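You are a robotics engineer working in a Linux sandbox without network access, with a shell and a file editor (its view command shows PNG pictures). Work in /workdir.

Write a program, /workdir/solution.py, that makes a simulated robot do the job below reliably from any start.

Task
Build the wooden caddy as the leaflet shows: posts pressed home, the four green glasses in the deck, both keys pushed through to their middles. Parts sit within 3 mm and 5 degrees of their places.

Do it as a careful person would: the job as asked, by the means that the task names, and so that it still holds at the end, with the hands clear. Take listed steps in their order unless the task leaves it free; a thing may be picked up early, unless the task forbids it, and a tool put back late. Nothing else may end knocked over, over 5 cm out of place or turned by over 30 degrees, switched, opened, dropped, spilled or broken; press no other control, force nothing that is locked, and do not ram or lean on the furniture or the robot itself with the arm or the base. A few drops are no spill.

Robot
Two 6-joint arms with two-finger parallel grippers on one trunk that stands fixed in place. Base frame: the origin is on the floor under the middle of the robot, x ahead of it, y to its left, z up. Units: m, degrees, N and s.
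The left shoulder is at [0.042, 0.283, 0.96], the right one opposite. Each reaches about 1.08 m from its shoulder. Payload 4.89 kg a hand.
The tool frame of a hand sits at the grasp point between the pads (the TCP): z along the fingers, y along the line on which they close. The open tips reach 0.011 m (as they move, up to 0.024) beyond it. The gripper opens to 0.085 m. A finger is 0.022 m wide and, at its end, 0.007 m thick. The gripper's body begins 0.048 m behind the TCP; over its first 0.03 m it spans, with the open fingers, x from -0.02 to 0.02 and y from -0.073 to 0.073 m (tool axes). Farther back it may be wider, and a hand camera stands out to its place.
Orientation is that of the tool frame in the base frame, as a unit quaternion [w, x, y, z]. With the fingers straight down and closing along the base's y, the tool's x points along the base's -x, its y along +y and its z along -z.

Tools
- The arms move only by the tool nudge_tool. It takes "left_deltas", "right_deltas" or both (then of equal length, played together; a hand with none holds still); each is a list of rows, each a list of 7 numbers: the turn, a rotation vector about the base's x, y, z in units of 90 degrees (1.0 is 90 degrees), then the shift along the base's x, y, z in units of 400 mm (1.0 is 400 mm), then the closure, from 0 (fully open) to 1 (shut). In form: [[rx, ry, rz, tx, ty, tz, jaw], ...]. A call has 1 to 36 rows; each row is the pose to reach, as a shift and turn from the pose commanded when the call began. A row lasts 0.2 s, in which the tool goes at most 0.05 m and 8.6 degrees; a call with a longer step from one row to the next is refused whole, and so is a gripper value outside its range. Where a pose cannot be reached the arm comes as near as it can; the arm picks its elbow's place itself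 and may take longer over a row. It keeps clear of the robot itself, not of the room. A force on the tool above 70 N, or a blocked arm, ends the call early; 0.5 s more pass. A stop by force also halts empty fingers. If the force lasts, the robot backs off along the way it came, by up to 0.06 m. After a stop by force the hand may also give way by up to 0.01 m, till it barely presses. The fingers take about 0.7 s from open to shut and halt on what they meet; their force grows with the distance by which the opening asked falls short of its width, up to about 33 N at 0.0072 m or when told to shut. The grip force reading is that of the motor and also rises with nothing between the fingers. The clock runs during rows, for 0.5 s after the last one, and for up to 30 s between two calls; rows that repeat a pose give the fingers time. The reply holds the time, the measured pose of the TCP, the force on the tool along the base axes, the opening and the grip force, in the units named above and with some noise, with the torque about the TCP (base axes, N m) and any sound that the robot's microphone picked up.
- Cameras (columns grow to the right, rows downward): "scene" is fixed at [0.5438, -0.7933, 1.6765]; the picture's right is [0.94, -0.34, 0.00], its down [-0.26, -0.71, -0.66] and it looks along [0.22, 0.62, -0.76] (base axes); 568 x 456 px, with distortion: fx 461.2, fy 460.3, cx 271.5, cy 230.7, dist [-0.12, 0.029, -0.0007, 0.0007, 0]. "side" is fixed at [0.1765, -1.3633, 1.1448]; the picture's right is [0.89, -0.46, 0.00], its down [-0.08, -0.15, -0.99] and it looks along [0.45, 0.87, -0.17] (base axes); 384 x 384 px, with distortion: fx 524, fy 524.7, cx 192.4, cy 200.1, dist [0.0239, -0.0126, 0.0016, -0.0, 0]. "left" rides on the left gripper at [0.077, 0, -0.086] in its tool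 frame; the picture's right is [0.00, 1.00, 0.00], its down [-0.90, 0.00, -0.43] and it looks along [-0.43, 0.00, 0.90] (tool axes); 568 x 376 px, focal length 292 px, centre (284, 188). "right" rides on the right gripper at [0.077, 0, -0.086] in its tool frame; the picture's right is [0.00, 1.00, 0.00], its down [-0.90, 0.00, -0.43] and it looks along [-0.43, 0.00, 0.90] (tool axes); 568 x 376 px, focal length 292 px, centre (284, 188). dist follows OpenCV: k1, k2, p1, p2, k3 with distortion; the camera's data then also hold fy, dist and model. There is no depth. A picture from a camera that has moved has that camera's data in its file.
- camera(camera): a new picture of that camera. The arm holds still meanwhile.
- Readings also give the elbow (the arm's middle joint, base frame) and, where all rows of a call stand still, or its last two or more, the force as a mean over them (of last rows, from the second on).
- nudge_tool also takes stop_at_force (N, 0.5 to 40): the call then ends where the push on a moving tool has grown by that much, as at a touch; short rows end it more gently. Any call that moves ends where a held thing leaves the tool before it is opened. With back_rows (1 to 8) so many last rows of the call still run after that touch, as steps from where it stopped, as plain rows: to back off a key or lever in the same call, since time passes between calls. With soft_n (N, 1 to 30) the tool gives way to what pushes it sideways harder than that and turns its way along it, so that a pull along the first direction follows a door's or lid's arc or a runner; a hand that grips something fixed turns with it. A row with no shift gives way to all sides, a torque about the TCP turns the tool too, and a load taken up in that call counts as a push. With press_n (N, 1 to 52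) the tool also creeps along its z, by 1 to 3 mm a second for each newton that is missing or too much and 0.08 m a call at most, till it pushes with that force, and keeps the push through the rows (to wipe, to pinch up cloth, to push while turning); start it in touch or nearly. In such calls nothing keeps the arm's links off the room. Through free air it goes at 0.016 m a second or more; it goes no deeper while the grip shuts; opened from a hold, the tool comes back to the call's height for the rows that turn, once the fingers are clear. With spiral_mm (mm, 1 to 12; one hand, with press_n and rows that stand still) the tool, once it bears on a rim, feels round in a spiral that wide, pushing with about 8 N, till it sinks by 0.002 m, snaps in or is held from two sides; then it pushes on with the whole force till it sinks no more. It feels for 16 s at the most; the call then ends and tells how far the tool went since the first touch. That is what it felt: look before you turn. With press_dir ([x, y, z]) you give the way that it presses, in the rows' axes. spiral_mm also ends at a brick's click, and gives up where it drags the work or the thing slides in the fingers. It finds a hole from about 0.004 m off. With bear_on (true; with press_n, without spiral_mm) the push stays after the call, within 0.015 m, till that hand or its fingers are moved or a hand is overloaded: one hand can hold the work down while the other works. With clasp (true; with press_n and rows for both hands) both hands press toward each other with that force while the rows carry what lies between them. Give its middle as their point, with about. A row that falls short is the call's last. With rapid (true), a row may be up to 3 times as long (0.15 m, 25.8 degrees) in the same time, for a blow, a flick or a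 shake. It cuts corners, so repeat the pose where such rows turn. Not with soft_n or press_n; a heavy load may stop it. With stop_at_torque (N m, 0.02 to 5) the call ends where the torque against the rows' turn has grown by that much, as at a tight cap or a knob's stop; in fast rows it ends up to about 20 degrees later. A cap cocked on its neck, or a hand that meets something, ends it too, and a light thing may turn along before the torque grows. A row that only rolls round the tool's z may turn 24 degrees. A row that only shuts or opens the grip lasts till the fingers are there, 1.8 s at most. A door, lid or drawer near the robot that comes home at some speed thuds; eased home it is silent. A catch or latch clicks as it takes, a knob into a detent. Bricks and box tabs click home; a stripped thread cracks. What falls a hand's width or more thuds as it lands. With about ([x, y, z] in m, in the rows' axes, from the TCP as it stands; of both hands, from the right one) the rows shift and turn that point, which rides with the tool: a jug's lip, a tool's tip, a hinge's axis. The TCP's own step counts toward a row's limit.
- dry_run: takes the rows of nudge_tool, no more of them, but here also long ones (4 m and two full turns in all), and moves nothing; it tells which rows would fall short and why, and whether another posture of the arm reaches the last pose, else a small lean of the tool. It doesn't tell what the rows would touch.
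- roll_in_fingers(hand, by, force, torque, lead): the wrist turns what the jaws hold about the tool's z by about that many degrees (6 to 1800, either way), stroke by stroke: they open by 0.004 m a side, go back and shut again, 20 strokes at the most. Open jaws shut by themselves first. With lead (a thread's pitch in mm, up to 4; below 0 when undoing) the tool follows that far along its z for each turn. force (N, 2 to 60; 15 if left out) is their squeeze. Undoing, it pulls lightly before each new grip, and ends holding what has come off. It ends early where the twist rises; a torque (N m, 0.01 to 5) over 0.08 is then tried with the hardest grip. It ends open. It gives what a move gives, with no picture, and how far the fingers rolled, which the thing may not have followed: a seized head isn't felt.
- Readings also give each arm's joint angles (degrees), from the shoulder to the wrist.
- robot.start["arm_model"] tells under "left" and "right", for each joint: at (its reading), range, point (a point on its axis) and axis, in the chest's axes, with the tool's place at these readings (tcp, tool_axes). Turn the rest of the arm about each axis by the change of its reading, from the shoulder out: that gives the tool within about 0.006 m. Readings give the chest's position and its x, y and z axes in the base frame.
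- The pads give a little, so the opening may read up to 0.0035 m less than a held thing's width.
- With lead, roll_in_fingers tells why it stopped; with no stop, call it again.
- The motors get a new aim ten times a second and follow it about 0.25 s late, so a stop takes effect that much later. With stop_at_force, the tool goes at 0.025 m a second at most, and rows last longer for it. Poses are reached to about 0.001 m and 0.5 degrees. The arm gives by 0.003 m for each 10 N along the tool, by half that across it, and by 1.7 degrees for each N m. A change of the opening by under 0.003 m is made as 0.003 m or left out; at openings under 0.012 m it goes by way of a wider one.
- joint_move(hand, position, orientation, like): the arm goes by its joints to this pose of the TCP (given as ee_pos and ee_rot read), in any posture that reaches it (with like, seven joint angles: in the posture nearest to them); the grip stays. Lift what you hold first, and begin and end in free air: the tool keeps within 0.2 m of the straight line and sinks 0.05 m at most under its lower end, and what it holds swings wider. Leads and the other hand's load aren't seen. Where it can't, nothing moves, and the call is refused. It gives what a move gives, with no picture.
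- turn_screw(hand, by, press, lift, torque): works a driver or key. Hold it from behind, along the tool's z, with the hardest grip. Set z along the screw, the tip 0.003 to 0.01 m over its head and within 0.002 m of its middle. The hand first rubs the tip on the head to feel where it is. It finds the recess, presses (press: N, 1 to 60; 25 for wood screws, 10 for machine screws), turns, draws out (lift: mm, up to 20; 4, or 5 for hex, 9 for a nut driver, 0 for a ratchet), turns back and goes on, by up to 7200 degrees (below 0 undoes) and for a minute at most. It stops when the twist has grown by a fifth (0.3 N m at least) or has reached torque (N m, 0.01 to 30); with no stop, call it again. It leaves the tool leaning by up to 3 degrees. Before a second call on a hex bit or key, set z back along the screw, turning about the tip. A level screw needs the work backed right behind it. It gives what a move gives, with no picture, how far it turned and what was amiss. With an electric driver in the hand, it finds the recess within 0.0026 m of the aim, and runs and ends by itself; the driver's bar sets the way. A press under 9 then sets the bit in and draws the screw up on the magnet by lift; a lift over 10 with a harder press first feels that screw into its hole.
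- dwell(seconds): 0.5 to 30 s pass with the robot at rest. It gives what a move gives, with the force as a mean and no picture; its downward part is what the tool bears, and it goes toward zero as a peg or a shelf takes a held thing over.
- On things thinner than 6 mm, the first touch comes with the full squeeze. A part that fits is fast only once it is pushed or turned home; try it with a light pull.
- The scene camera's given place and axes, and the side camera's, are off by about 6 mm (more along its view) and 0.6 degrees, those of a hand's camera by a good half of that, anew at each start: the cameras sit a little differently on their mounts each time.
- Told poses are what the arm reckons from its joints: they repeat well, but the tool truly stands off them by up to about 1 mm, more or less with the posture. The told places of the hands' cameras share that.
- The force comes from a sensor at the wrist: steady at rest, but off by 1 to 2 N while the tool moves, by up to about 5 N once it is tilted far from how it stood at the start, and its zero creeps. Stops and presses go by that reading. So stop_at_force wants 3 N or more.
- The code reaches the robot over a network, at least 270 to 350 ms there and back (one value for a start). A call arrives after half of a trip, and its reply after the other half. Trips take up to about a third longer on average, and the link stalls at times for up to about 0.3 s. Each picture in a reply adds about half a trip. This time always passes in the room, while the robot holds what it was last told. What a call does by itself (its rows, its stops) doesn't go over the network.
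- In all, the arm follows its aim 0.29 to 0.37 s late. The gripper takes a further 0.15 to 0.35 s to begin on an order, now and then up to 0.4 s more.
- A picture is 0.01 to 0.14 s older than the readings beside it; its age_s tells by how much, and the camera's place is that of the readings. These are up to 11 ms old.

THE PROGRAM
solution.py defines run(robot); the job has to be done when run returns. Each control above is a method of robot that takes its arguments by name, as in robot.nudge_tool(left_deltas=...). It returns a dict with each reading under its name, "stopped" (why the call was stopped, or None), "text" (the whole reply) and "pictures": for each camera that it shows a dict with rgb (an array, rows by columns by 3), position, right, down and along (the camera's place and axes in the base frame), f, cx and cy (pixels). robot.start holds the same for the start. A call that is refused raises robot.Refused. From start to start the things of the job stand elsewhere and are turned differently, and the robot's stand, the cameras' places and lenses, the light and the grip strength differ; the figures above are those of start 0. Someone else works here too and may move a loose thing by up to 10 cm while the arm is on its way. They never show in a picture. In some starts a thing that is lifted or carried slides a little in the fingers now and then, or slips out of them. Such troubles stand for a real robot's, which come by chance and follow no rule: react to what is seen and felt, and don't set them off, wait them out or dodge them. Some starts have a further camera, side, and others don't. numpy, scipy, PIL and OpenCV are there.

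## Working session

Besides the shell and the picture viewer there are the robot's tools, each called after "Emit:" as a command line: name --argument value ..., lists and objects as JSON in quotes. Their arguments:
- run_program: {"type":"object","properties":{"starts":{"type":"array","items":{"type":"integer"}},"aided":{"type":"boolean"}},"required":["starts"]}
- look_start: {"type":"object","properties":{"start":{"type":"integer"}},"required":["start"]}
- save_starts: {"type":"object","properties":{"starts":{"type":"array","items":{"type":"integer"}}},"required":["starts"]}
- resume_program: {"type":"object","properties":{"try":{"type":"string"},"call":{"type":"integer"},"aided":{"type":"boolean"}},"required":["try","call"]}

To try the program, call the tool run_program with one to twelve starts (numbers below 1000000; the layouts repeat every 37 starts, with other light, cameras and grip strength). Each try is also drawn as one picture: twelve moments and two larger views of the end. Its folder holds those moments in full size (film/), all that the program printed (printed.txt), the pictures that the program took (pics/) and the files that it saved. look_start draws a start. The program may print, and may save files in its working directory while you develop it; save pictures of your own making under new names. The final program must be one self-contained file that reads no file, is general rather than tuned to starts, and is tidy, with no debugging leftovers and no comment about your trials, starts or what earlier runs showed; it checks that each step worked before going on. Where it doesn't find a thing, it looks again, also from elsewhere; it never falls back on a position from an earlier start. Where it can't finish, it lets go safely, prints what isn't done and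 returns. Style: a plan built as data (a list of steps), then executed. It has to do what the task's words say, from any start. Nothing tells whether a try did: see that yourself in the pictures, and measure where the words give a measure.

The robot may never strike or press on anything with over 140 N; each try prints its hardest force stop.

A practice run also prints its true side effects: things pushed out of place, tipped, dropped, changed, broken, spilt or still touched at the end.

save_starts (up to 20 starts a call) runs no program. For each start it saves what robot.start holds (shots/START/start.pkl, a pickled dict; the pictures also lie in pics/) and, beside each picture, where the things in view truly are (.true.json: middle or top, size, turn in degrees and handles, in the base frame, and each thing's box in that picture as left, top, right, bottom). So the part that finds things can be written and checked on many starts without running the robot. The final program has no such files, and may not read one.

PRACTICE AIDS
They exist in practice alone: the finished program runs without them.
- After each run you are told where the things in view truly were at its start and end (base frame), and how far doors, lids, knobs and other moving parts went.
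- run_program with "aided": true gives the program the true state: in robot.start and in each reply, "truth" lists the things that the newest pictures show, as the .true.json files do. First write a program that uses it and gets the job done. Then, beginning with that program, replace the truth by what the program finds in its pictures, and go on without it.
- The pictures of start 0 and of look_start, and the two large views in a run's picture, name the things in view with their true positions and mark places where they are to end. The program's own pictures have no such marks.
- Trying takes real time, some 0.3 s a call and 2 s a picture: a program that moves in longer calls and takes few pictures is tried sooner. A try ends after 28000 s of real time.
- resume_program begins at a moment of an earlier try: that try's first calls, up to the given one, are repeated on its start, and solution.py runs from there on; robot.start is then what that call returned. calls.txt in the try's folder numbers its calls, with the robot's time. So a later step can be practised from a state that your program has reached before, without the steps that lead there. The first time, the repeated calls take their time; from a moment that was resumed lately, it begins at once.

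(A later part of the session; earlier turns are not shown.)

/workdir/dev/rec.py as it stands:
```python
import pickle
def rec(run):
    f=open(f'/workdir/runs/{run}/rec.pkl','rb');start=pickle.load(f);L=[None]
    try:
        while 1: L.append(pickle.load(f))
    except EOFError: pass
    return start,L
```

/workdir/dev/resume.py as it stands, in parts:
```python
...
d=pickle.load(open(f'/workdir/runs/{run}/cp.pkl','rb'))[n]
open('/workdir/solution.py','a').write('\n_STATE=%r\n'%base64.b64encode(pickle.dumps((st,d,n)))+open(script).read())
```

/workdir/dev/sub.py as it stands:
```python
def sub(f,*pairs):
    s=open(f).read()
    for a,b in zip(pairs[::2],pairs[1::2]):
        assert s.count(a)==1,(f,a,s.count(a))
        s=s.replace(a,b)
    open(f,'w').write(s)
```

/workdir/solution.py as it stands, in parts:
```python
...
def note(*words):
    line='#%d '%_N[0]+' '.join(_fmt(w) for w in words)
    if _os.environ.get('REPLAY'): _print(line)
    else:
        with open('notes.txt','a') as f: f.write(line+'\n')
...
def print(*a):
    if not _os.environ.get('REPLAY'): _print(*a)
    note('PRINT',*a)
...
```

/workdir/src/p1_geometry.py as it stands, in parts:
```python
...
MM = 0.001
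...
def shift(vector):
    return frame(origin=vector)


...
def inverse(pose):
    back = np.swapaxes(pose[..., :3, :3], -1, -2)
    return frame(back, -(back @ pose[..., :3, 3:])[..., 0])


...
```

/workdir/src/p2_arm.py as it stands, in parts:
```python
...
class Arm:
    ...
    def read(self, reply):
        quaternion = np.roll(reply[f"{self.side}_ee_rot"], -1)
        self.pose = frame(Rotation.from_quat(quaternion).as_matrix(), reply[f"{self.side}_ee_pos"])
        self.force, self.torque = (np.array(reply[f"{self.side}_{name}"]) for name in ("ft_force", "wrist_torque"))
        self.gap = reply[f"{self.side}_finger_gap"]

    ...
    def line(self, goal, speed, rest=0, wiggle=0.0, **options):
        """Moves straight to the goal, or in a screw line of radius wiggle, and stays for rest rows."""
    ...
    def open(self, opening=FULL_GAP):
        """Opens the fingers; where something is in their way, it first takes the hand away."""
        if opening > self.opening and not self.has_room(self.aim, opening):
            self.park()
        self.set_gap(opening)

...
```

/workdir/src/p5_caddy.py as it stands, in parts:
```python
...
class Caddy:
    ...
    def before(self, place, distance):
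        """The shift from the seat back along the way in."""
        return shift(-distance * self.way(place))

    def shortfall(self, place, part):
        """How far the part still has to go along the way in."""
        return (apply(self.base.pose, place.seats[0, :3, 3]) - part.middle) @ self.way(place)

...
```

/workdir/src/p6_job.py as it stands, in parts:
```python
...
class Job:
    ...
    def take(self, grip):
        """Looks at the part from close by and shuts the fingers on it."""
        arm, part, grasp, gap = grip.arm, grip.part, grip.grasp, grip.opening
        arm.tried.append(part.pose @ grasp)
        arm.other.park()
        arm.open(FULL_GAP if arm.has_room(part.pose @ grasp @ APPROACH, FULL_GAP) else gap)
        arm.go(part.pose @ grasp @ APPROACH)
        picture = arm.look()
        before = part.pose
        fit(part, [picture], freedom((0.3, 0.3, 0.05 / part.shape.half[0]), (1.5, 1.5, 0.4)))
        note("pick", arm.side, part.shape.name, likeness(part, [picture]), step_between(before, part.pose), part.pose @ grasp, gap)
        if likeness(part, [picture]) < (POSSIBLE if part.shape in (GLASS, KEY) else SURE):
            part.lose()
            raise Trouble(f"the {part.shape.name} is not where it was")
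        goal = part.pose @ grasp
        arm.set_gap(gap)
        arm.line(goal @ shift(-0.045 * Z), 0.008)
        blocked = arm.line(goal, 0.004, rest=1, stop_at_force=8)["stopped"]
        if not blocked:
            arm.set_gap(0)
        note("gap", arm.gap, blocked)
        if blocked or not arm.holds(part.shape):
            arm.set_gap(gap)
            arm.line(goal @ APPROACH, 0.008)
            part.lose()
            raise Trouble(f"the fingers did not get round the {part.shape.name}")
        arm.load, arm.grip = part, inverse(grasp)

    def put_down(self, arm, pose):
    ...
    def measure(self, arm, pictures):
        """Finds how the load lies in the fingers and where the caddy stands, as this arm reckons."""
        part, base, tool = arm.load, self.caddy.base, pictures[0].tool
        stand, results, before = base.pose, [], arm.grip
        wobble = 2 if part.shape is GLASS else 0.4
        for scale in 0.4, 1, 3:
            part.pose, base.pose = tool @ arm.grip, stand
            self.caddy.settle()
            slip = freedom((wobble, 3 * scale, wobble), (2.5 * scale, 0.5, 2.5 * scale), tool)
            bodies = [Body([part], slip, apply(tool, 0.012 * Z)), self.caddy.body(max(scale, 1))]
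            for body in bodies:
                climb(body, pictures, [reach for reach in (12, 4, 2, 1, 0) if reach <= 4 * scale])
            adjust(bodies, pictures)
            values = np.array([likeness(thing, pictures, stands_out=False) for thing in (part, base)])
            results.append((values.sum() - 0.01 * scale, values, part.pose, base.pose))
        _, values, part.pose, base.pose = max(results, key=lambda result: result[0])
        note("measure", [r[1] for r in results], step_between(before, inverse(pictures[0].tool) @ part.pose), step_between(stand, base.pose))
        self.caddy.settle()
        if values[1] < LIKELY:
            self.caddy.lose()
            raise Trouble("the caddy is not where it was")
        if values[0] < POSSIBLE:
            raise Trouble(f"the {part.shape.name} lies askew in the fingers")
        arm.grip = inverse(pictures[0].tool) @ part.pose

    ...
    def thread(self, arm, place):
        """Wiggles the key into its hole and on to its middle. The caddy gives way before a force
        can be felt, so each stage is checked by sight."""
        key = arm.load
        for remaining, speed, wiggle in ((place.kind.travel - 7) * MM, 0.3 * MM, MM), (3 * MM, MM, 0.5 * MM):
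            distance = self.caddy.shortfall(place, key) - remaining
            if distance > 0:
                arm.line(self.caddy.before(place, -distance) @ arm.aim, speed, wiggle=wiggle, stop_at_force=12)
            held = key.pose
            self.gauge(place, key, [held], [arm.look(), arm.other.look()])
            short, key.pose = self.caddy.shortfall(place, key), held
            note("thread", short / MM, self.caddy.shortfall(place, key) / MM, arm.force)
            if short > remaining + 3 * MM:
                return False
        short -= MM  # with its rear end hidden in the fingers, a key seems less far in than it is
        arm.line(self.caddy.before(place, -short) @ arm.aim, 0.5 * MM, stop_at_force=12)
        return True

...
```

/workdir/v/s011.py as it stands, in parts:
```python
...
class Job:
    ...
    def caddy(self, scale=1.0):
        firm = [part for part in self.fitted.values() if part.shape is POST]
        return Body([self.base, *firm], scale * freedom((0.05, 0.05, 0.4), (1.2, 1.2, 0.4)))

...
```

```bash
cd /workdir && cat src/p3_vision.py
```

```text
# ------------------------------------------------------------------ pictures

TONES = np.array([[0.33, 0.33, 0.33], [0.9, 0, -0.9], [0.7, -1.4, 0.7]], np.float32)
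DIRECTIONS = 8
# Ellipses (middle, half axes) of redness and yellowness in percent, counted from the board's grey.
COLOURS = {"grey": [((0, 0), (4, 4))],
           "wood": [((31, 20), (9, 13)), ((16, 6), (9, 5))],  # plain and with a sheen
           "pale": [((9, 17), (4, 6)), ((14, 22), (3, 4))],  # lit, and in the shade of wood
           "green": [((-4, 3.5), (4, 2.2)), ((12, 11), (8, 8))]}  # before the board and before wood


def ramp(values, low, high):
    return np.clip((values - low) / (high - low), 0, 1)


def saturate(contrast):
    return contrast ** 3 / (contrast ** 3 + 0.55 ** 3)


def direction_bin(vectors):
    return np.round(azimuth_of(vectors) * DIRECTIONS / 180).astype(int) % DIRECTIONS


def sample(image, pixels):
    return cv2.remap(image, pixels.astype(np.float32), None, cv2.INTER_CUBIC, borderMode=cv2.BORDER_REPLICATE)


class Picture:
    """A hand camera's picture with its edges, its colours and what stood in its way."""

    def __init__(self, arm, shot):
        self.arm, self.rgb = arm, shot["rgb"]
        self.tool = self.told_tool = arm.pose
        self.focal, self.centre = shot["f"], np.array([shot["cx"], shot["cy"]]) - 0.5
        self.size = np.array(self.rgb.shape[1::-1])
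        self.fingers = [(self.tool, finger_solids(arm.gap)), (arm.other.pose, finger_solids(arm.other.gap))]
        links = link_balls(arm.gap)
        self.links = [(apply(self.tool, links[:, :3]), links[:, 3]),
                      arm.other.balls(arm.other.pose, np.vstack([link_balls(arm.other.gap), HAND_BALLS]))]
        self.spread_edges = {}

    @property
    def camera(self):
        return self.tool @ self.arm.mount

    @cached_property
    def gradients(self):
        """Slopes of brightness and of two hues along columns and rows, scaled to the noise."""
        tones = cv2.GaussianBlur(self.rgb.astype(np.float32) @ TONES.T, (0, 0), 0.7)
        level = 8 * np.sqrt(cv2.GaussianBlur(tones[..., 0], (0, 0), 8) + 15)[..., None]
        return [cv2.Sobel(tones, cv2.CV_32F, *order) / level for order in ((1, 0), (0, 1))]

    @cached_property
    def hues(self):
        """Redness and yellowness, which shadows leave nearly unchanged."""
        rgb = cv2.GaussianBlur(self.rgb.astype(np.float32), (0, 0), 0.8)
        return 100 * (rgb[..., :2] - rgb[..., 1:]) / (rgb[..., :2] + rgb[..., 1:] + 12)

    @cached_property
    def open_view(self):
        """Mask of the pixels that show no part of the robot."""
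        pixels = grid(*[np.arange(1.5, size, 4) for size in self.size])
        rays = np.column_stack([(pixels - self.centre) / self.focal, np.ones(len(pixels))])
        free = self.sees(apply(self.camera, rays)).reshape(-1, len(np.unique(pixels[:, 1])))
        return cv2.resize(free.T.astype(np.uint8), self.size, interpolation=cv2.INTER_NEAREST) > 0

    def grey(self):
        """The hue that this camera gives to bright colourless things."""
        plain = self.open_view & (norm(self.hues) < 14)
        brightness = self.rgb.mean(-1)
        return np.median(self.hues[plain & (brightness > 0.7 * np.percentile(brightness[plain], 90))], 0)

    def colour(self, name, cells):
        hues = self.hues[cells] - self.arm.grey
        return np.max([ramp(norm((hues - middle) / half), 1.4, 0.8) for middle, half in COLOURS[name]], 0)

    def edges(self, reach):
        """For each direction and pixel, how clear an edge (0 to 255) runs that way within reach pixels."""
        if reach not in self.spread_edges:
            if reach:
                disc = cv2.getStructuringElement(cv2.MORPH_ELLIPSE, (2 * reach + 1,) * 2)
                maps = [cv2.GaussianBlur(cv2.dilate(plane, disc), (0, 0), 0.7 * reach) for plane in self.edges(0)]
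            else:
                across, down = self.gradients
                doubled = ((down - 1j * across) ** 2).sum(-1)
                contrast = np.sqrt(np.abs(doubled)) + 1e-6
                crest = 255 * saturate(contrast) * (contrast / cv2.dilate(contrast, None)) ** 2
                maps = [crest * np.maximum(np.cos(np.angle(doubled) - 2 * np.pi * k / DIRECTIONS), 0) ** 2
                        for k in range(DIRECTIONS)]
            self.spread_edges[reach] = np.array(maps, np.uint8)
        return self.spread_edges[reach]

    def without(self, parts):
        """A copy in which the edges of these parts are wiped out, lest they be taken for another's."""
        points, tangents, _ = np.concatenate([self.outline(part) for part in parts], 1)
        bins = direction_bin(self.trace(points, tangents)[1])
        ends = [self.project(points + way * MM * tangents) for way in (-3, 3)]
        strokes, planes = np.stack(ends, 1).round().astype(np.int32), self.edges(0).copy()
        for k, plane in enumerate(planes):
            cv2.polylines(plane, list(strokes[(bins - k + 1) % DIRECTIONS < 3]), False, 0, 2)
        wiped = copy.copy(self)
        wiped.spread_edges = {0: planes}
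        return wiped

    def project(self, points):
        local = apply(inverse(self.camera), points)
        return self.centre + self.focal * local[..., :2] / np.maximum(local[..., 2:], MM)

    def inside(self, pixels):
        return ((pixels > 3) & (pixels < self.size - 4)).all(-1)

    def cells(self, pixels):
        whole = np.clip(pixels + 0.5, 0, self.size - 1).astype(int)
        return whole[..., 1], whole[..., 0]

    def sees(self, points, parts=()):
        """Which points lie in the picture, hidden neither by the robot nor by the parts."""
        eye = self.camera[:3, 3]
        free = self.inside(self.project(points))
        blockers = [(pose, solids, 1.5 * MM) for pose, solids in self.fingers]
        for pose, solids, spare in blockers + [(part.pose, part.shape.solids, -0.4 * MM) for part in parts]:
            if len(solids) and free.any():
                back, (middles, halves) = inverse(pose), np.swapaxes(solids, 0, 1)[:, :, None]
                free[free] = ~box_blocks((middles, halves + spare), apply(back, eye), apply(back, points[free])).any(0)
        for balls in self.links:
            free[free] = ~balls_block(*balls, eye, points[free])
        return free

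    def bare(self, points, part):
        """Which sight lines pass by this part and by all other parts, down to the board or the table."""
        rays = unit(points - self.camera[:3, 3])
        missed = part.distance(points + np.linspace(-0.05, 0.05, 15)[:, None, None] * rays).min(0) > MM
        return missed & self.sees(points + rays, self.arm.room.known(but=[self.arm.room.board]))

    def outline(self, part):
        """The part's edge points in sight, with their tangents and inward ways (base axes)."""
        points, tangents, inward = part.shape.outline(apply(inverse(part.pose), self.camera[:3, 3]))
        points = apply(part.pose, points)
        seen = self.sees(points, [part, *self.arm.room.known(but=[part])])
        return points[seen], rotate(part.pose, tangents[seen]), rotate(part.pose, inward[seen])

    def trace(self, points, tangents):
        pixels = self.project(points)
        return pixels, unit(self.project(points + MM * tangents) - pixels)

    def edge_offsets(self, pixels, normals, reach):
        """Distance (pixels) along each normal to the likeliest edge, and how clear that edge is."""
        steps = np.arange(-2 * reach - 0.5, 2 * reach + 0.6, 0.5)
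        probes = pixels[:, None] + steps[:, None] * normals[:, None]
        across, down = (sample(gradient, probes) for gradient in self.gradients)
        cosine, sine = normals.T[..., None, None]
        contrast, skew = norm(across * cosine + down * sine), norm(down * cosine - across * sine)
        before, here, after = contrast[:, :-2], contrast[:, 1:-1], contrast[:, 2:]
        clarity = saturate(here) * ((here > before) & (here >= after) & (here > 2 * skew[:, 1:-1]))
        best = np.arange(len(pixels)), (clarity * here ** 0.3 * np.exp(-0.5 * (steps[1:-1] / reach) ** 2)).argmax(1)
        fraction = (after - before)[best] / np.maximum((2 * here - before - after)[best], 1e-6)
        return steps[1:-1][best[1]] + np.clip(fraction, -1, 1) / 4, clarity[best]


# ------------------------------------------------------------------ fitting shapes to pictures

def freedom(degrees, millimetres, axes=np.eye(4)):
    """Six steps, one a column, by which a pose may typically be off: turns and shifts along the axes."""
    sizes = np.concatenate([np.radians(np.broadcast_to(degrees, 3)), np.broadcast_to(millimetres, 3) * MM])
    return np.kron(np.eye(2), axes[:3, :3]) * sizes


class Body:
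    """Parts that are fitted as one, turning about a pivot, and how far they may be off."""

    def __init__(self, parts, spread, pivot=None):
        self.parts, self.spread = parts, spread
        self.pivot = shift(parts[0].middle if pivot is None else pivot)
        self.local = [inverse(self.pivot) @ part.pose for part in parts]
        self.amounts = np.zeros(6)

    def placed(self, amounts):
        return nudged(self.pivot, amounts @ self.spread.T)

    def move(self, amounts):
        self.amounts = amounts
        for part, local in zip(self.parts, self.local):
            part.pose = self.placed(amounts) @ local

    def outline(self, picture):
        return np.concatenate([picture.outline(part) for part in self.parts], 1)


def climb(body, pictures, reaches=(4, 2, 1, 0), tries=250):
    """Random search, from coarse to fine, for the pose whose edges the pictures show best."""
    random = np.random.default_rng(0)
    covariance = np.eye(6) * 1.5
    for reach in reaches:
        views = []
        for picture in pictures:
            points, tangents, _ = body.outline(picture)
            thinned = slice(None, None, len(points) // 150 + 1)
            bins = direction_bin(picture.trace(points[thinned], tangents[thinned])[1])
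            views.append((picture, apply(inverse(body.placed(body.amounts)), points[thinned]), bins))
        count = sum(len(bins) for _, _, bins in views)
        best = middle = body.amounts
        for _ in range(3 if count else 0):
            amounts = np.vstack([best, middle, random.multivariate_normal(middle, covariance, tries)])
            poses = body.placed(amounts)
            scores = sum(picture.edges(reach)[(bins, *picture.cells(picture.project(apply(poses, points))))].sum(1)
                         for picture, points, bins in views) / (255 * count) - 0.002 * norm(amounts) ** 2
            elite = amounts[np.argsort(-scores)[:tries // 10]]
            best, middle, covariance = elite[0], elite.mean(0), 0.3 * covariance + 0.7 * np.cov(elite.T)
        body.move(best)


def adjust(bodies, pictures, reaches=(2, 1.5, 1, 1), mounts=False):
    """Least squares fit of the bodies' edges. The first picture fixes the frame; the others may be
    a little off, as the arms' readings are. With mounts, the cameras' mounts are fitted too."""
    arms = list(dict.fromkeys(picture.arm for picture in pictures)) if mounts else []
    columns = {thing: slice(6 * i, 6 * i + 6) for i, thing in enumerate([*bodies, *pictures, *arms])}
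    sways = [freedom(0.05, 0.5) * (1 if mounts or i else 0.01) for i in range(len(pictures))]
    amounts = np.zeros(6 * len(columns))
    for body in bodies:
        amounts[columns[body]] = body.amounts
    for picture, sway in zip(pictures, sways):
        amounts[columns[picture]] = np.linalg.solve(sway, step_between(picture.told_tool, picture.tool))
    for arm in arms:
        amounts[columns[arm]] = np.linalg.solve(freedom(0.4, 3), step_between(arm.told_mount, arm.mount))
    for reach in reaches:
        information, pull = np.eye(len(amounts)), -amounts
        for (picture, sway), body in itertools.product(zip(pictures, sways), bodies):
            points, tangents, _ = body.outline(picture)
            if not len(points):
                continue
            pixels, ways = picture.trace(points, tangents)
            normals = ways[:, ::-1] * [1, -1]
            offsets, clarity = picture.edge_offsets(pixels, normals, reach)
            camera = picture.camera
            local = apply(inverse(camera), points)
            slope = np.column_stack([normals, -(normals * local[:, :2]).sum(1) / local[:, 2]])
            slope = rotate(camera, slope) * picture.focal / local[:, 2:]

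            def effect(pivot, spread):
                return np.hstack([np.cross(points - pivot[:3, 3], slope), slope]) @ spread

            rows = np.zeros((len(points), len(amounts)))
            rows[:, columns[body]] = effect(body.placed(body.amounts), body.spread)
            rows[:, columns[picture]] = -effect(picture.tool, sway)
            if mounts:
                rows[:, columns[picture.arm]] = -effect(camera, freedom(0.4, 3, picture.tool))
            weighted = rows.T * clarity / (1 + (2 * offsets / reach) ** 2)
            information, pull = information + weighted @ rows, pull + weighted @ offsets
        amounts = amounts + np.linalg.solve(information, pull)
        for body in bodies:
            body.move(amounts[columns[body]])
        for picture, sway in zip(pictures, sways):
            picture.tool = nudged(picture.told_tool, sway @ amounts[columns[picture]])
        for arm in arms:
            arm.mount = nudged(arm.told_mount, freedom(0.4, 3) @ amounts[columns[arm]])


def likeness(part, pictures, stands_out=True):
    """How well (0 to 1) the pictures bear out the part's lengthwise edges, cross edges and colour,
    and, with stands_out, that its surroundings have another colour."""
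    edges, lengthwise, within, around = [], [], [], [0.0]
    for picture in pictures:
        points, tangents, inward = picture.outline(part)
        pixels, ways = picture.trace(points, tangents)
        edges.extend(picture.edges(1)[(direction_bin(ways), *picture.cells(pixels))] / 255)
        lengthwise.extend(np.abs(tangents @ part.pose[:3, 0]) > 0.9)
        beside = points - 4.5 * MM * inward
        for values, probes in (within, points + 3.5 * MM * inward), (around, beside[picture.bare(beside, part)]):
            values.extend(picture.colour(part.shape.colour, picture.cells(picture.project(probes))))
    if len(edges) < 10:
        return 0.0
    groups = [np.compress(np.equal(lengthwise, kind), edges) for kind in set(lengthwise)]
    shown = np.average([np.log(group.mean() + 0.01) for group in groups], weights=[len(g) ** 0.5 for g in groups])
    return np.exp(shown) * ramp(np.mean(within), -0.2, 0.5) * ramp(stands_out * np.mean(around), 1.3, 0.2)


def fit(part, pictures, spread, reaches=(4, 2, 1, 0)):
    body = Body([part], spread)
    climb(body, pictures, reaches)
    adjust([body], pictures)


def calibrate(parts, pictures):
    """Finds how the cameras sit on the hands, from pictures of the same flat parts from several sides."""
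    for picture in pictures:
        kit = Body(parts, freedom(0.3, 4), picture.camera[:3, 3])
        climb(kit, [picture], (6, 3, 1))
        picture.tool = kit.pivot @ inverse(kit.placed(kit.amounts)) @ picture.tool
        kit.move(np.zeros(6))
    bodies = [Body([part], freedom((0.05, 0.05, 2), (5, 5, 1))) for part in parts]
    adjust(bodies, pictures, (4, 3, 3, 2, 1.5, 1, 1), mounts=True)


# ------------------------------------------------------------------ searching

CELL = 3 * MM


def top_view(pictures, colour, corner, counts):
    """Maps of a level plane as the pictures show it: edges for each direction, and last the colour."""
    points = corner + CELL * grid(range(counts[0]), range(counts[1]), [0])
    sums, weights = np.zeros((DIRECTIONS + 1, len(points)), np.float32), np.full(len(points), 0.2)
    for picture in pictures:
        pixels = picture.project(points)
        seen = np.flatnonzero(picture.inside(pixels) & picture.open_view[picture.cells(pixels)])
        if len(seen):
            cells = picture.cells(pixels[seen])
            edges = picture.edges(int(np.clip(CELL * picture.focal / (picture.camera[2, 3] - corner[2]), 2, 4)))
            along_x, along_y = (picture.project(points[seen] + MM * axis) - pixels[seen] for axis in (X, Y))
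            for k, way in enumerate(heading(np.arange(DIRECTIONS) * 180 / DIRECTIONS)):
                sums[k, seen] += edges[(direction_bin(way[0] * along_x + way[1] * along_y), *cells)] / 255
            sums[-1, seen] += picture.colour(colour, cells)
            weights[seen] += 1
    return ((sums + 0.06) / weights).astype(np.float32).reshape(-1, *counts)


def proposals(shape, stance, level, pictures, region):
    """The likeliest poses of a shape in a stance, anywhere in the region (least and most x and y)."""
    points, tangents, inward = shape.outline(apply(inverse(stance), 9 * Z))
    points, tangents, inward = apply(stance, points), rotate(stance, tangents), rotate(stance, inward)
    chosen = np.flatnonzero((np.abs(points[:, 2] - level) < 2.5 * MM) | (shape is GLASS and stance[2, 0] < 0.5))
    chosen = chosen[np.abs(tangents[chosen, 2]) < 0.7]
    chosen = chosen[np.linspace(0, len(chosen) - 1, 64).astype(int)]
    points, tangents, within = points[chosen], tangents[chosen], (points + 4.5 * MM * inward)[chosen[::3]]
    radius = norm(points[:, :2]).max()
    rim, (rows, columns) = int(radius / CELL) + 3, np.ceil((region[1] - region[0]) / CELL).astype(int)
    maps = top_view(pictures, shape.colour, np.array([*(region[0] - rim * CELL), level]),
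                    (rows + 2 * rim, columns + 2 * rim))

    def mean_at(planes, places):
        total = np.zeros((rows, columns), np.float32)
        for plane, (i, j) in zip(planes, rim + np.round(places[:, :2] / CELL).astype(int)):
            total += maps[plane, i:i + rows, j:j + columns]
        return total / len(places)

    is_round = shape is GLASS and stance[2, 0] > 0.5
    yaws = turn(Z, np.linspace(0, 360, 1 if is_round else 4 * int(min(radius / CELL, 36)), endpoint=False))
    best, best_yaw = np.zeros((rows, columns), np.float32), np.zeros((rows, columns), int)
    for index, yaw in enumerate(yaws):
        score = (mean_at(direction_bin(rotate(yaw, tangents)), rotate(yaw, points))
                 * ramp(mean_at([-1] * len(within), rotate(yaw, within)), -0.3, 0.7))
        best_yaw[score > best] = index
        best = np.maximum(best, score)
    peaks = np.argwhere((best == cv2.dilate(best, np.ones((7, 7)))) & (best > 0.25))
    peaks = peaks[np.argsort(-best[tuple(peaks.T)])[:30]]
    return [shift([*(region[0] + CELL * peak), 0]) @ yaws[best_yaw[tuple(peak)]] @ stance for peak in peaks]


def rests(part, room, leeway):
    """Whether the part would be borne on both sides of its middle without sticking in anything."""
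    core = np.outer(np.linspace(-1, 1, 160), part.shape.half * X)
    skin = apply(part.pose, np.vstack([part.shape.skin, part.shape.skin * [1, 0.5, 0.5], core]))
    gaps = np.min([skin[:, 2] - room.table, *(other.distance(skin) for other in room.known(but=[part]))], 0)
    bearings = (skin[gaps < leeway] - part.middle)[:, :2] @ part.pose[:2, 0]
    return abs(gaps.min()) < leeway and bearings.min() < leeway and bearings.max() > -leeway


def share_seen(part, picture):
    facing = part.shape.outline(apply(inverse(part.pose), picture.camera[:3, 3]))[0]
    return len(picture.outline(part)[0]) / len(facing)


def showing(part, pictures):
    """The nearest few of the pictures that show most of the part."""
    shares = np.array([share_seen(part, picture) for picture in pictures])
    good = [picture for picture, share in zip(pictures, shares) if share > max(0.4, 0.6 * shares.max())]
    return sorted(good, key=lambda picture: norm(picture.camera[:3, 3] - part.middle))[:4]


def end_for_end(pose):
    return nudged(pose, np.array([0, 0, np.pi, 0, 0, 0]))


def settled(part, pictures, lean):
    """The likeness and the pose of a resting part after a fit in which it may lean by some degrees."""
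    axes = turn(Z, azimuth_of(part.pose[:3, 0]))
    fit(part, pictures, freedom((lean, lean, 0.16 / part.shape.half[0]), (3, 3, lean), axes))
    return likeness(part, pictures), part.pose


def candidates(shape, room, pictures, region, floor, lean):
    """Fitted poses, with their likeness, of such parts resting at about the height of that floor."""
    found = []
    for stance, level in shape.stances:
        poses = proposals(shape, shift(floor * Z) @ stance, floor + level, pictures, region)
        poses = [pose for pose in poses if rests(Part(shape, pose), room, (3 + 3 * lean) * MM)][:6]
        if shape is GLASS and stance[2, 0] < 0.5:
            poses += [end_for_end(pose) for pose in poses]
        for pose in poses:
            part = Part(shape, pose)
            views = showing(part, pictures)
            if views:
                found.append(settled(part, views, lean))
    return found
```

```bash
cd /workdir && cat dev/build.sh dev/sub.py; cat dev/t24.py; cat dev/replay.py; grep -n "note(\|checkpoint(" src/*.py | cut -c1-120; grep -n "\.force\b" src/*.py | cut -c1-140; df -h /workdir | tail -1; du -sh runs
```

```text
cd /workdir; cat src/p*.py dev/hooks.py > solution.py; python3 -c "import ast;ast.parse(open('solution.py').read())"
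def sub(f,*pairs):
    s=open(f).read()
    for a,b in zip(pairs[::2],pairs[1::2]):
        assert s.count(a)==1,(f,a,s.count(a))
        s=s.replace(a,b)
    open(f,'w').write(s)
# memory and cpu along a plain replay
exec(open('dev/replay.py').read());exec(open('dev/hooks.py').read())
import resource
def mem():
f=open(f'runs/{sys.argv[1]}/rec.pkl','rb');start=pickle.load(f)
def note(*w):
    if w[0]=='CHECKPOINT': _print(_N[0],w[1],mem(),'%.0f'%time.process_time(),flush=True)
class Done(BaseException): pass
T=[0]
class R:
    Refused=KeyError
    def __getattr__(s,name):
        def call(**k):
            _N[0]+=1
            if time.process_time()-T[0]>5: _print('   long think before',_N[0],'%.0f'%(time.process_time()-T[0]),mem())
            T[0]=time.process_time()
            try: e=pickle.load(f)
            except EOFError: raise Done
            if e[0]!=name: _print('diverged');raise Done
            return e[2]
        return call
R.start=start
try: _run(R())
except Done: _print('end',_N[0],mem())
# replays a run's recorded replies through its own (or the present) code; keeps overlays of each likeness call
import sys,os,re
os.environ['REPLAY']='1'
sys.path.insert(0,'/workdir/dev')
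from rec import rec
exec(open('/workdir/dev/lib.py').read())
def replay(runname,upto=10**9,code=None,quiet=True):
    start,L=rec(runname);G=globals()
    if code: exec(open(code).read().split('# ---- DEV HOOKS')[0],G)
    exec(open('/workdir/dev/hooks.py').read(),G)
    if quiet: G['note']=lambda *a:None
    class Done(BaseException): pass
    class R:
        Refused=KeyError
        def __getattr__(s,n):
            def call(**k):
                if _N[0]+1>=min(len(L),upto+1): raise Done
                _N[0]+=1
                if L[_N[0]][0]!=n: _print('DIVERGED',_N[0]);raise Done
                return L[_N[0]][2]
            return call
    R.start=start;J=[];snaps={}
    oi=Job.__init__
    def init(s,r): oi(s,r);J.append(s)
    Job.__init__=init
    op=Picture.__init__
    def pinit(s,*a): op(s,*a);s.n=_N[0]
    Picture.__init__=pinit
    ol=likeness
    def lk(part,pics):
        if part in J[0].room.parts:
            for p in pics: snaps[p.n]=(p,[p.project(p.outline(q)[0]) for q in J[0].room.known()],part,part.pose)
        return ol(part,pics)
    G['likeness']=lk
    om,og=Job.measure,Job.gauge
    def me(s,arm,pics,*a,**k):
        try: return om(s,arm,pics,*a,**k)
        finally:
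            if arm.load and s.caddy.base.pose is not None: lk(arm.load,pics)
    def ga(s,place,part,guesses,pics):
        v=og(s,place,part,guesses,pics);lk(part,pics);return v
    Job.measure,Job.gauge=me,ga
    try: _run(R())
    except (Done,SystemError): pass
    return J[0],snaps,L
def over(snap,s=2,crop=None):
    p,pts,part,pose=snap
    im=cv2.resize(np.clip(p.rgb[...,::-1]*(95/p.rgb.mean()),0,255).astype(np.uint8),None,fx=s,fy=s,interpolation=cv2.INTER_CUBIC)
    for q in np.vstack(pts): cv2.circle(im,tuple(np.round(((q+.5)*s-.5)*16).astype(int)),12,(0,255,0),-1,cv2.LINE_AA,4)
    if crop:
        c=np.clip(p.project(pose[:3,3])*s-crop/2,0,p.size*s-crop).astype(int);im=im[c[1]:c[1]+crop,c[0]:c[0]+crop]
    return im
src/p4_scout.py:41:                note("plausible", shape.name, least, value, pose)
src/p4_scout.py:74:                note("examined", shape.name, *examined[-1])
src/p4_scout.py:97:                note("board", likeness(self.room.board, pictures), self.room.board.pose)
src/p4_scout.py:131:                note("search", len(points), [part.shape.name for part in self.room.missing()])
src/p5_caddy.py:226:    note("grip", best and best.cost)
src/p6_job.py:84:        note("pick", arm.side, part.shape.name, likeness(part, [picture]), step_between(before, part.po
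src/p6_job.py:94:        note("gap", arm.gap, blocked)
src/p6_job.py:143:        note("measure", [r[1] for r in results], step_between(before, inverse(pictures[0].tool) @ part
src/p6_job.py:167:        note("gauge", [r[0] for r in results], "caddy", step_between(stand, base.pose))
src/p6_job.py:184:            note("confirm", error)
src/p6_job.py:211:            note("stage", level, (arm.torque - free) @ self.caddy.base.pose[:3, 1], bool(reply["stoppe
src/p6_job.py:214:        note("slid", self.caddy.shortfall(place, arm.load) / MM, arm.force)
src/p6_job.py:228:            note("thread", short / MM, self.caddy.shortfall(place, key) / MM, arm.force)
src/p6_job.py:253:                    note("cannot follow")
src/p6_job.py:260:                note("entry", step_between(arm.pose, tool((levels[0] + 2) * MM)))
src/p6_job.py:308:        note("touch", (apply(arm.pose, tip_reach(0) * Z) - top) / MM, arm.force)
src/p6_job.py:312:                note("press", force, arm.force)
src/p6_job.py:328:            checkpoint(self, step.name)
src/p2_arm.py:135:        self.force, self.torque = (np.array(reply[f"{self.side}_{name}"]) for name in ("ft_force", "wrist_torque"))
src/p6_job.py:214:        note("slid", self.caddy.shortfall(place, arm.load) / MM, arm.force)
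src/p6_job.py:228:            note("thread", short / MM, self.caddy.shortfall(place, key) / MM, arm.force)
src/p6_job.py:308:        note("touch", (apply(arm.pose, tip_reach(0) * Z) - top) / MM, arm.force)
src/p6_job.py:312:                note("press", force, arm.force)
/dev/vda        252G  5.8G   76G   8% /
3.8G	runs
```

```bash
cd /workdir && rm -rf src_022 && cp -r src src_022 && python3 - <<'EOF'
exec(open('dev/sub.py').read())
sub('src/p6_job.py',
'''        short -= MM  # with its rear end hidden in the fingers, a key seems less far in than it is
        arm.line(self.caddy.before(place, -short) @ arm.aim, 0.5 * MM, stop_at_force=12)
''',
'''        short = max(short, self.caddy.shortfall(place, key))  # it cannot have run ahead of the hand
        short -= 1.3 * MM  # with its rear end hidden in the fingers, a key seems less far in than it is
        arm.line(self.caddy.before(place, -short) @ arm.aim, 0.5 * MM, stop_at_force=12)
''',
'''        blocked = arm.line(goal, 0.004, rest=1, stop_at_force=8)["stopped"]
''',
'''        arm.line(goal, 0.004, rest=1, stop_at_force=8)
        short = (goal - arm.aim)[:3, 3] @ goal[:3, 2]
        blocked = short > part.shape.half[2] / 5
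''',
'''        arm.load, arm.grip = part, inverse(grasp)
''',
'''        arm.load, arm.grip = part, shift(short * Z) @ inverse(grasp)
''')
EOF
cat dev/t6.py; cat dev/lib.py | head -60
```

```text
exec(open('dev/lib.py').read())
os.environ['REPLAY']='1';exec(open('dev/hooks.py').read())
import json
def truth(s):
    T=[]
    for f in glob.glob(f'shots/{s}/pics/*.true.json'):
        j=json.load(open(f))
        for t in (j if isinstance(j,list) else j['things']):
            if not any(u['name']==t['name'] and norm(np.array(u['centre'])-t['centre'])<.01 for u in T): T.append(t)
    return T
class Sim:
    "kinematic stand-in: no pictures"
    Refused=KeyError
    def __init__(s,start): s.start=start;s.rows=0
    def nudge_tool(s,**k):
        o=dict(stopped=None,text='snap' if 'press_n' in k else '')
        for a in s.job.arms:
            p,g=a.pose,a.gap
            if a.side+'_deltas' in k:
                r=np.array(k[a.side+'_deltas']);s.rows+=len(r);P=nudged(a.aim,np.vstack([np.zeros(6),r[:,:6]])*np.repeat([np.pi/2,.4],3));d=step_between(P[:-1],P[1:])
                assert norm(d[:,3:]).max()<.05 and np.degrees(norm(d[:,:3])).max()<8.6
                p=P[-1];g=a.opening or s.width
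                if k.get('stop_at_force')==4: p=shift(.005*Z)@p
                if k.get('stop_at_force') in (6,8) and a.load: p=shift(.003*Z)@p
            o.update({a.side+'_ee_rot':np.roll(Rotation.from_matrix(p[:3,:3]).as_quat(),1),a.side+'_ee_pos':p[:3,3],a.side+'_ft_force':[0,0,0],a.side+'_finger_gap':g})
        return o
def blind():
    G=globals();G['fit']=lambda *a:None;G['likeness']=lambda *a:1.;Arm.look=lambda s:None;Job.measure=lambda *a:None
    Job.gauge=lambda *a:1.;Scout.search=lambda s:setattr(s.room,'wary',False);G['note']=lambda *a:None;G['checkpoint']=lambda *a:None
def setup(s):
    sim=Sim(pickle.load(open(f'shots/{s}/start.pkl','rb')));job=sim.job=Job(sim)
    T=truth(s);K=[('caddy deck',0,0,783),('caddy base',115,0,779),('caddy handle',-80,0,785),('long grey work board',45,0,769),('pale key',155,225,784),('pale key',155,285,784),('caddy post',-17,217,778),('caddy post',-17,295,778)]
    o=[np.array(t['centre'])-np.array(k[1:])*MM for k in K[:4] for t in T if t['name']==k[0]][0]
    B,parts=true_parts([t for t in T if 'green' in t['name']]+[dict(name=k[0],centre=o+np.array(k[1:])*MM) for k in K]);job.room.board.pose=B
    for q in parts:
        for p in job.room.missing(q.shape)[:1]: p.pose=q.pose
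    for p in job.room.loose(GLASS):
        dx=(p.middle-job.room.board.middle)[0]
        if p.middle[2]<.79 and (dx>.145 or (s==8 and dx>-.01)): p.pose=nudged(p.pose,np.array([0,0,.35 if s!=8 else -.2,0,0,0]))
    job.room.wary=False
    return sim,job
if __name__=='__main__':
    blind();og=Job.take
    def g(s,G):
        arm,part,grasp,gap=G.arm,G.part,G.grasp,G.opening
        out.append('%s%d/%d'%(arm.side[0],(gap-part.shape.width)*1000+.5,np.degrees(np.arccos(-(part.pose@grasp)[2,2].clip(-1,1)))));og(s,G)
    Job.take=g
    for s in map(int,sys.argv[1:]):
        sim,job=setup(s);t=time.time();out=[p.shape.name+'?' for p in job.room.missing()]
        for step in PLAN[1:]:
            sim.width=step.place.kind.shape.width if step.action is Job.fit else 0
            try: step.action(job,step.place)
            except Trouble as e:
                out.append(f'[{step.name}: {e}]')
                for a in job.arms: a.load=None
                if step.place not in job.caddy.fitted: job.caddy.add(step.place,[p for p in job.room.parts if p.shape is step.place.kind.shape and p.seat is None][0],step.place.seats[0])
        _print(s,_fmt(job.caddy.base.middle[:2]),*out,sim.rows,'%.0fs'%(time.time()-t),flush=True)
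import sys,pickle,glob,time,os
sys.path.insert(0,'/workdir/dev')
from mont import mont
for f in sorted(glob.glob('/workdir/src/p*.py')): exec(compile(open(f).read(),f,'exec'))
np.set_printoptions(precision=2,suppress=True,linewidth=200)
class FakeRobot:
    def __init__(s,start): s.start=start
def load(s):
    D=pickle.load(open(f'/workdir/runs/008_start{s}/data.pkl','rb'))
    room=Room();rb=FakeRobot(D['start']);A={k:Arm(rb,k,room) for k in('left','right')};A['left'].other=A['right'];A['right'].other=A['left']
    P=[]
    for l in D['log']:
        a=A[l['side']];a.pose=l['pose'];a.gap=l['gap'];a.other.pose=l['other'];p=Picture(a,l['d']);p.tag=l['tag'];P.append(p)
    T=[]
    for t in D['truth']:
        if not any(u['name']==t['name'] and norm(np.array(u['centre'])-t['centre'])<.01 for u in T): T.append(t)
    return room,A,P,T
def true_parts(T):
    out=[]
    for t in T:
        n=t['name'];c=np.array(t['centre'])
        if n in('caddy base','caddy deck','caddy handle'): out.append(Part({'base':BASE,'deck':DECK,'handle':HANDLE}[n[6:]],shift(c)@turn(Z,90)))
        if n=='caddy post': out.append(Part(POST,shift(c)))
        if n=='pale key': out.append(Part(KEY,shift(c)))
        if n=='green shot glass': out.append(Part(GLASS,shift(c)@(UPRIGHT if t['tilt']<20 else turn(Z,-90)@turn(Y,-GLASS.TAPER))))
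        if 'board' in n: B=shift([*c[:2],.7645])@turn(Z,90)
    return B,out
def draw(p,parts,s=2,fingers=False,gain=None):
    im=cv2.resize(np.clip(p.rgb[...,::-1]*(gain or 95/p.rgb.mean()),0,255).astype(np.uint8),None,fx=s,fy=s,interpolation=cv2.INTER_CUBIC)
    for part in parts:
        for q in p.project(p.outline(part)[0]): cv2.circle(im,tuple(np.round(((q+.5)*s-.5)*16).astype(int)),12,(0,255,0),-1,cv2.LINE_AA,4)
    if fingers:
        for pose,sol in p.fingers:
            for b in sol:
                w=apply(pose,box_points(b,.004));w=w[apply(inverse(p.camera),w)[:,2]>.01]
                if len(w)>2: cv2.polylines(im,[cv2.convexHull(((p.project(w)+.5)*s).astype(np.int32))],True,(255,255,0),1)
    return im
STARTS=[3,1,8,13,15,17,22,28,34,68]
```

```bash
cd /workdir && python3 - <<'EOF'
exec(open('dev/sub.py').read())
sub('src/p6_job.py',
'''        arm.line(goal, 0.004, rest=1, stop_at_force=8)
        short = (goal - arm.aim)[:3, 3] @ goal[:3, 2]
''',
'''        stopped = arm.line(goal, 0.004, rest=1, stop_at_force=8)["stopped"]
        short = (goal - arm.pose)[:3, 3] @ goal[:3, 2] if stopped else 0
''')
sub('dev/t6.py',"a.side+'_ft_force':[0,0,0],","a.side+'_ft_force':[0,0,0],a.side+'_wrist_torque':[0,0,0],")
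EOF
cat > dev/final.py <<'EOF'
# builds the finished solution.py: the sources without the dev notes
import glob,re,ast
s=''.join(open(f).read() for f in sorted(glob.glob('/workdir/src/p*.py')))
s=re.sub(r'(?m)^ *(note|checkpoint)\(.*\)\n','',s)
def sub(a,b):
    global s
    assert s.count(a)==1,(a,s.count(a));s=s.replace(a,b)
sub('        before = part.pose\n','')
sub('stand, results, before = base.pose, [], arm.grip','stand, results = base.pose, []')
sub('self.force, self.torque = (np.array(reply[f"{self.side}_{name}"]) for name in ("ft_force", "wrist_torque"))','self.torque = np.array(reply[f"{self.side}_wrist_torque"])')
s=s.rstrip('\n')+'\n'
ast.parse(s)
assert 'note(' not in s and 'checkpoint' not in s and '.force' not in s
open('/workdir/solution.py','w').write(s)
print(len(s.splitlines()),'lines; long:',[i+1 for i,l in enumerate(s.splitlines()) if len(l)>120])
# names that are defined but never used
T=ast.parse(s)
used=[n.id for n in ast.walk(T) if isinstance(n,ast.Name) and isinstance(n.ctx,ast.Load)]+[n.attr for n in ast.walk(T) if isinstance(n,ast.Attribute) and isinstance(n.ctx,ast.Load)]
defs=[n.name for n in ast.walk(T) if isinstance(n,(ast.FunctionDef,ast.ClassDef))]+[n.id for n in ast.walk(T) if isinstance(n,ast.Name) and isinstance(n.ctx,ast.Store)]+[n.attr for n in ast.walk(T) if isinstance(n,ast.Attribute) and isinstance(n.ctx,ast.Store)]+[a.asname or a.name for n in ast.walk(T) if isinstance(n,(ast.Import,ast.ImportFrom)) for a in n.names]
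print('unused:',sorted(set(defs)-set(used)))
for f in ast.walk(T):
    if isinstance(f,ast.FunctionDef):
        L={n.id for n in ast.walk(f) if isinstance(n,ast.Name) and isinstance(n.ctx,ast.Load)}
        S={n.id for n in ast.walk(f) if isinstance(n,ast.Name) and isinstance(n.ctx,ast.Store)}|{a.arg for a in f.args.args}
        if S-L-{'_','self'}: print('unused in',f.name,S-L-{'_','self'})
import builtins
args={a.arg for n in ast.walk(T) if isinstance(n,ast.arguments) for a in n.args+([n.vararg] if n.vararg else [])+([n.kwarg] if n.kwarg else [])}|{n.name for n in ast.walk(T) if isinstance(n,ast.ExceptHandler)}
print('undefined:',{n.id for n in ast.walk(T) if isinstance(n,ast.Name)}-set(defs)-args-set(dir(builtins)))
print('blank runs:',[s[:m.start()].count('\n') for m in re.finditer(r'\n{4,}',s)])
EOF
python3 dev/final.py; ls shots | tr '\n' ' '; (python3 dev/t6.py 3 8 15 & python3 dev/t6.py 22 31 34; wait) 2>&1 | cut -c1-220
```

```text
1879 lines; long: []
unused: ['_', '__init__', 'run']
undefined: set()
blank runs: []
0 1 10 11 12 13 14 15 16 17 18 19 2 20 21 22 23 24 25 26 27 28 29 3 30 31 32 33 34 35 36 37 38 39 4 5 6 7 8 9 3 [0.85 -0.020] l24/34 l24/29 r24/9 r24/14 r24/9 r24/71 r24/61 r24/15 l24/29 l24/34 3014 19s
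22 [0.80 -0.020] l24/39 l24/39 r24/0 r24/14 r24/5 r7/71 r24/71 r24/9 l24/29 l24/29 2948 26s
31 [0.80 0.030] l24/39 l24/39 l24/0 r24/14 r24/10 r24/5 r-1/21 r24/14 l24/9 l24/29 l24/29 2921 30s
34 [0.75 -0.020] l24/45 l24/45 r24/0 r24/14 r24/4 r24/71 r14/26 r24/0 l24/29 l24/29 2869 26s
8 [0.75 0.030] l24/45 l24/45 l24/0 r24/14 r24/5 r-1/31 r24/0 r24/61 l24/0 l24/29 l24/29 2897 81s
15 [0.70 0.080] l24/45 l24/45 l24/0 r24/14 r24/0 r24/71 r-1/36 r24/9 l24/0 l24/29 l24/29 2941 35s
```

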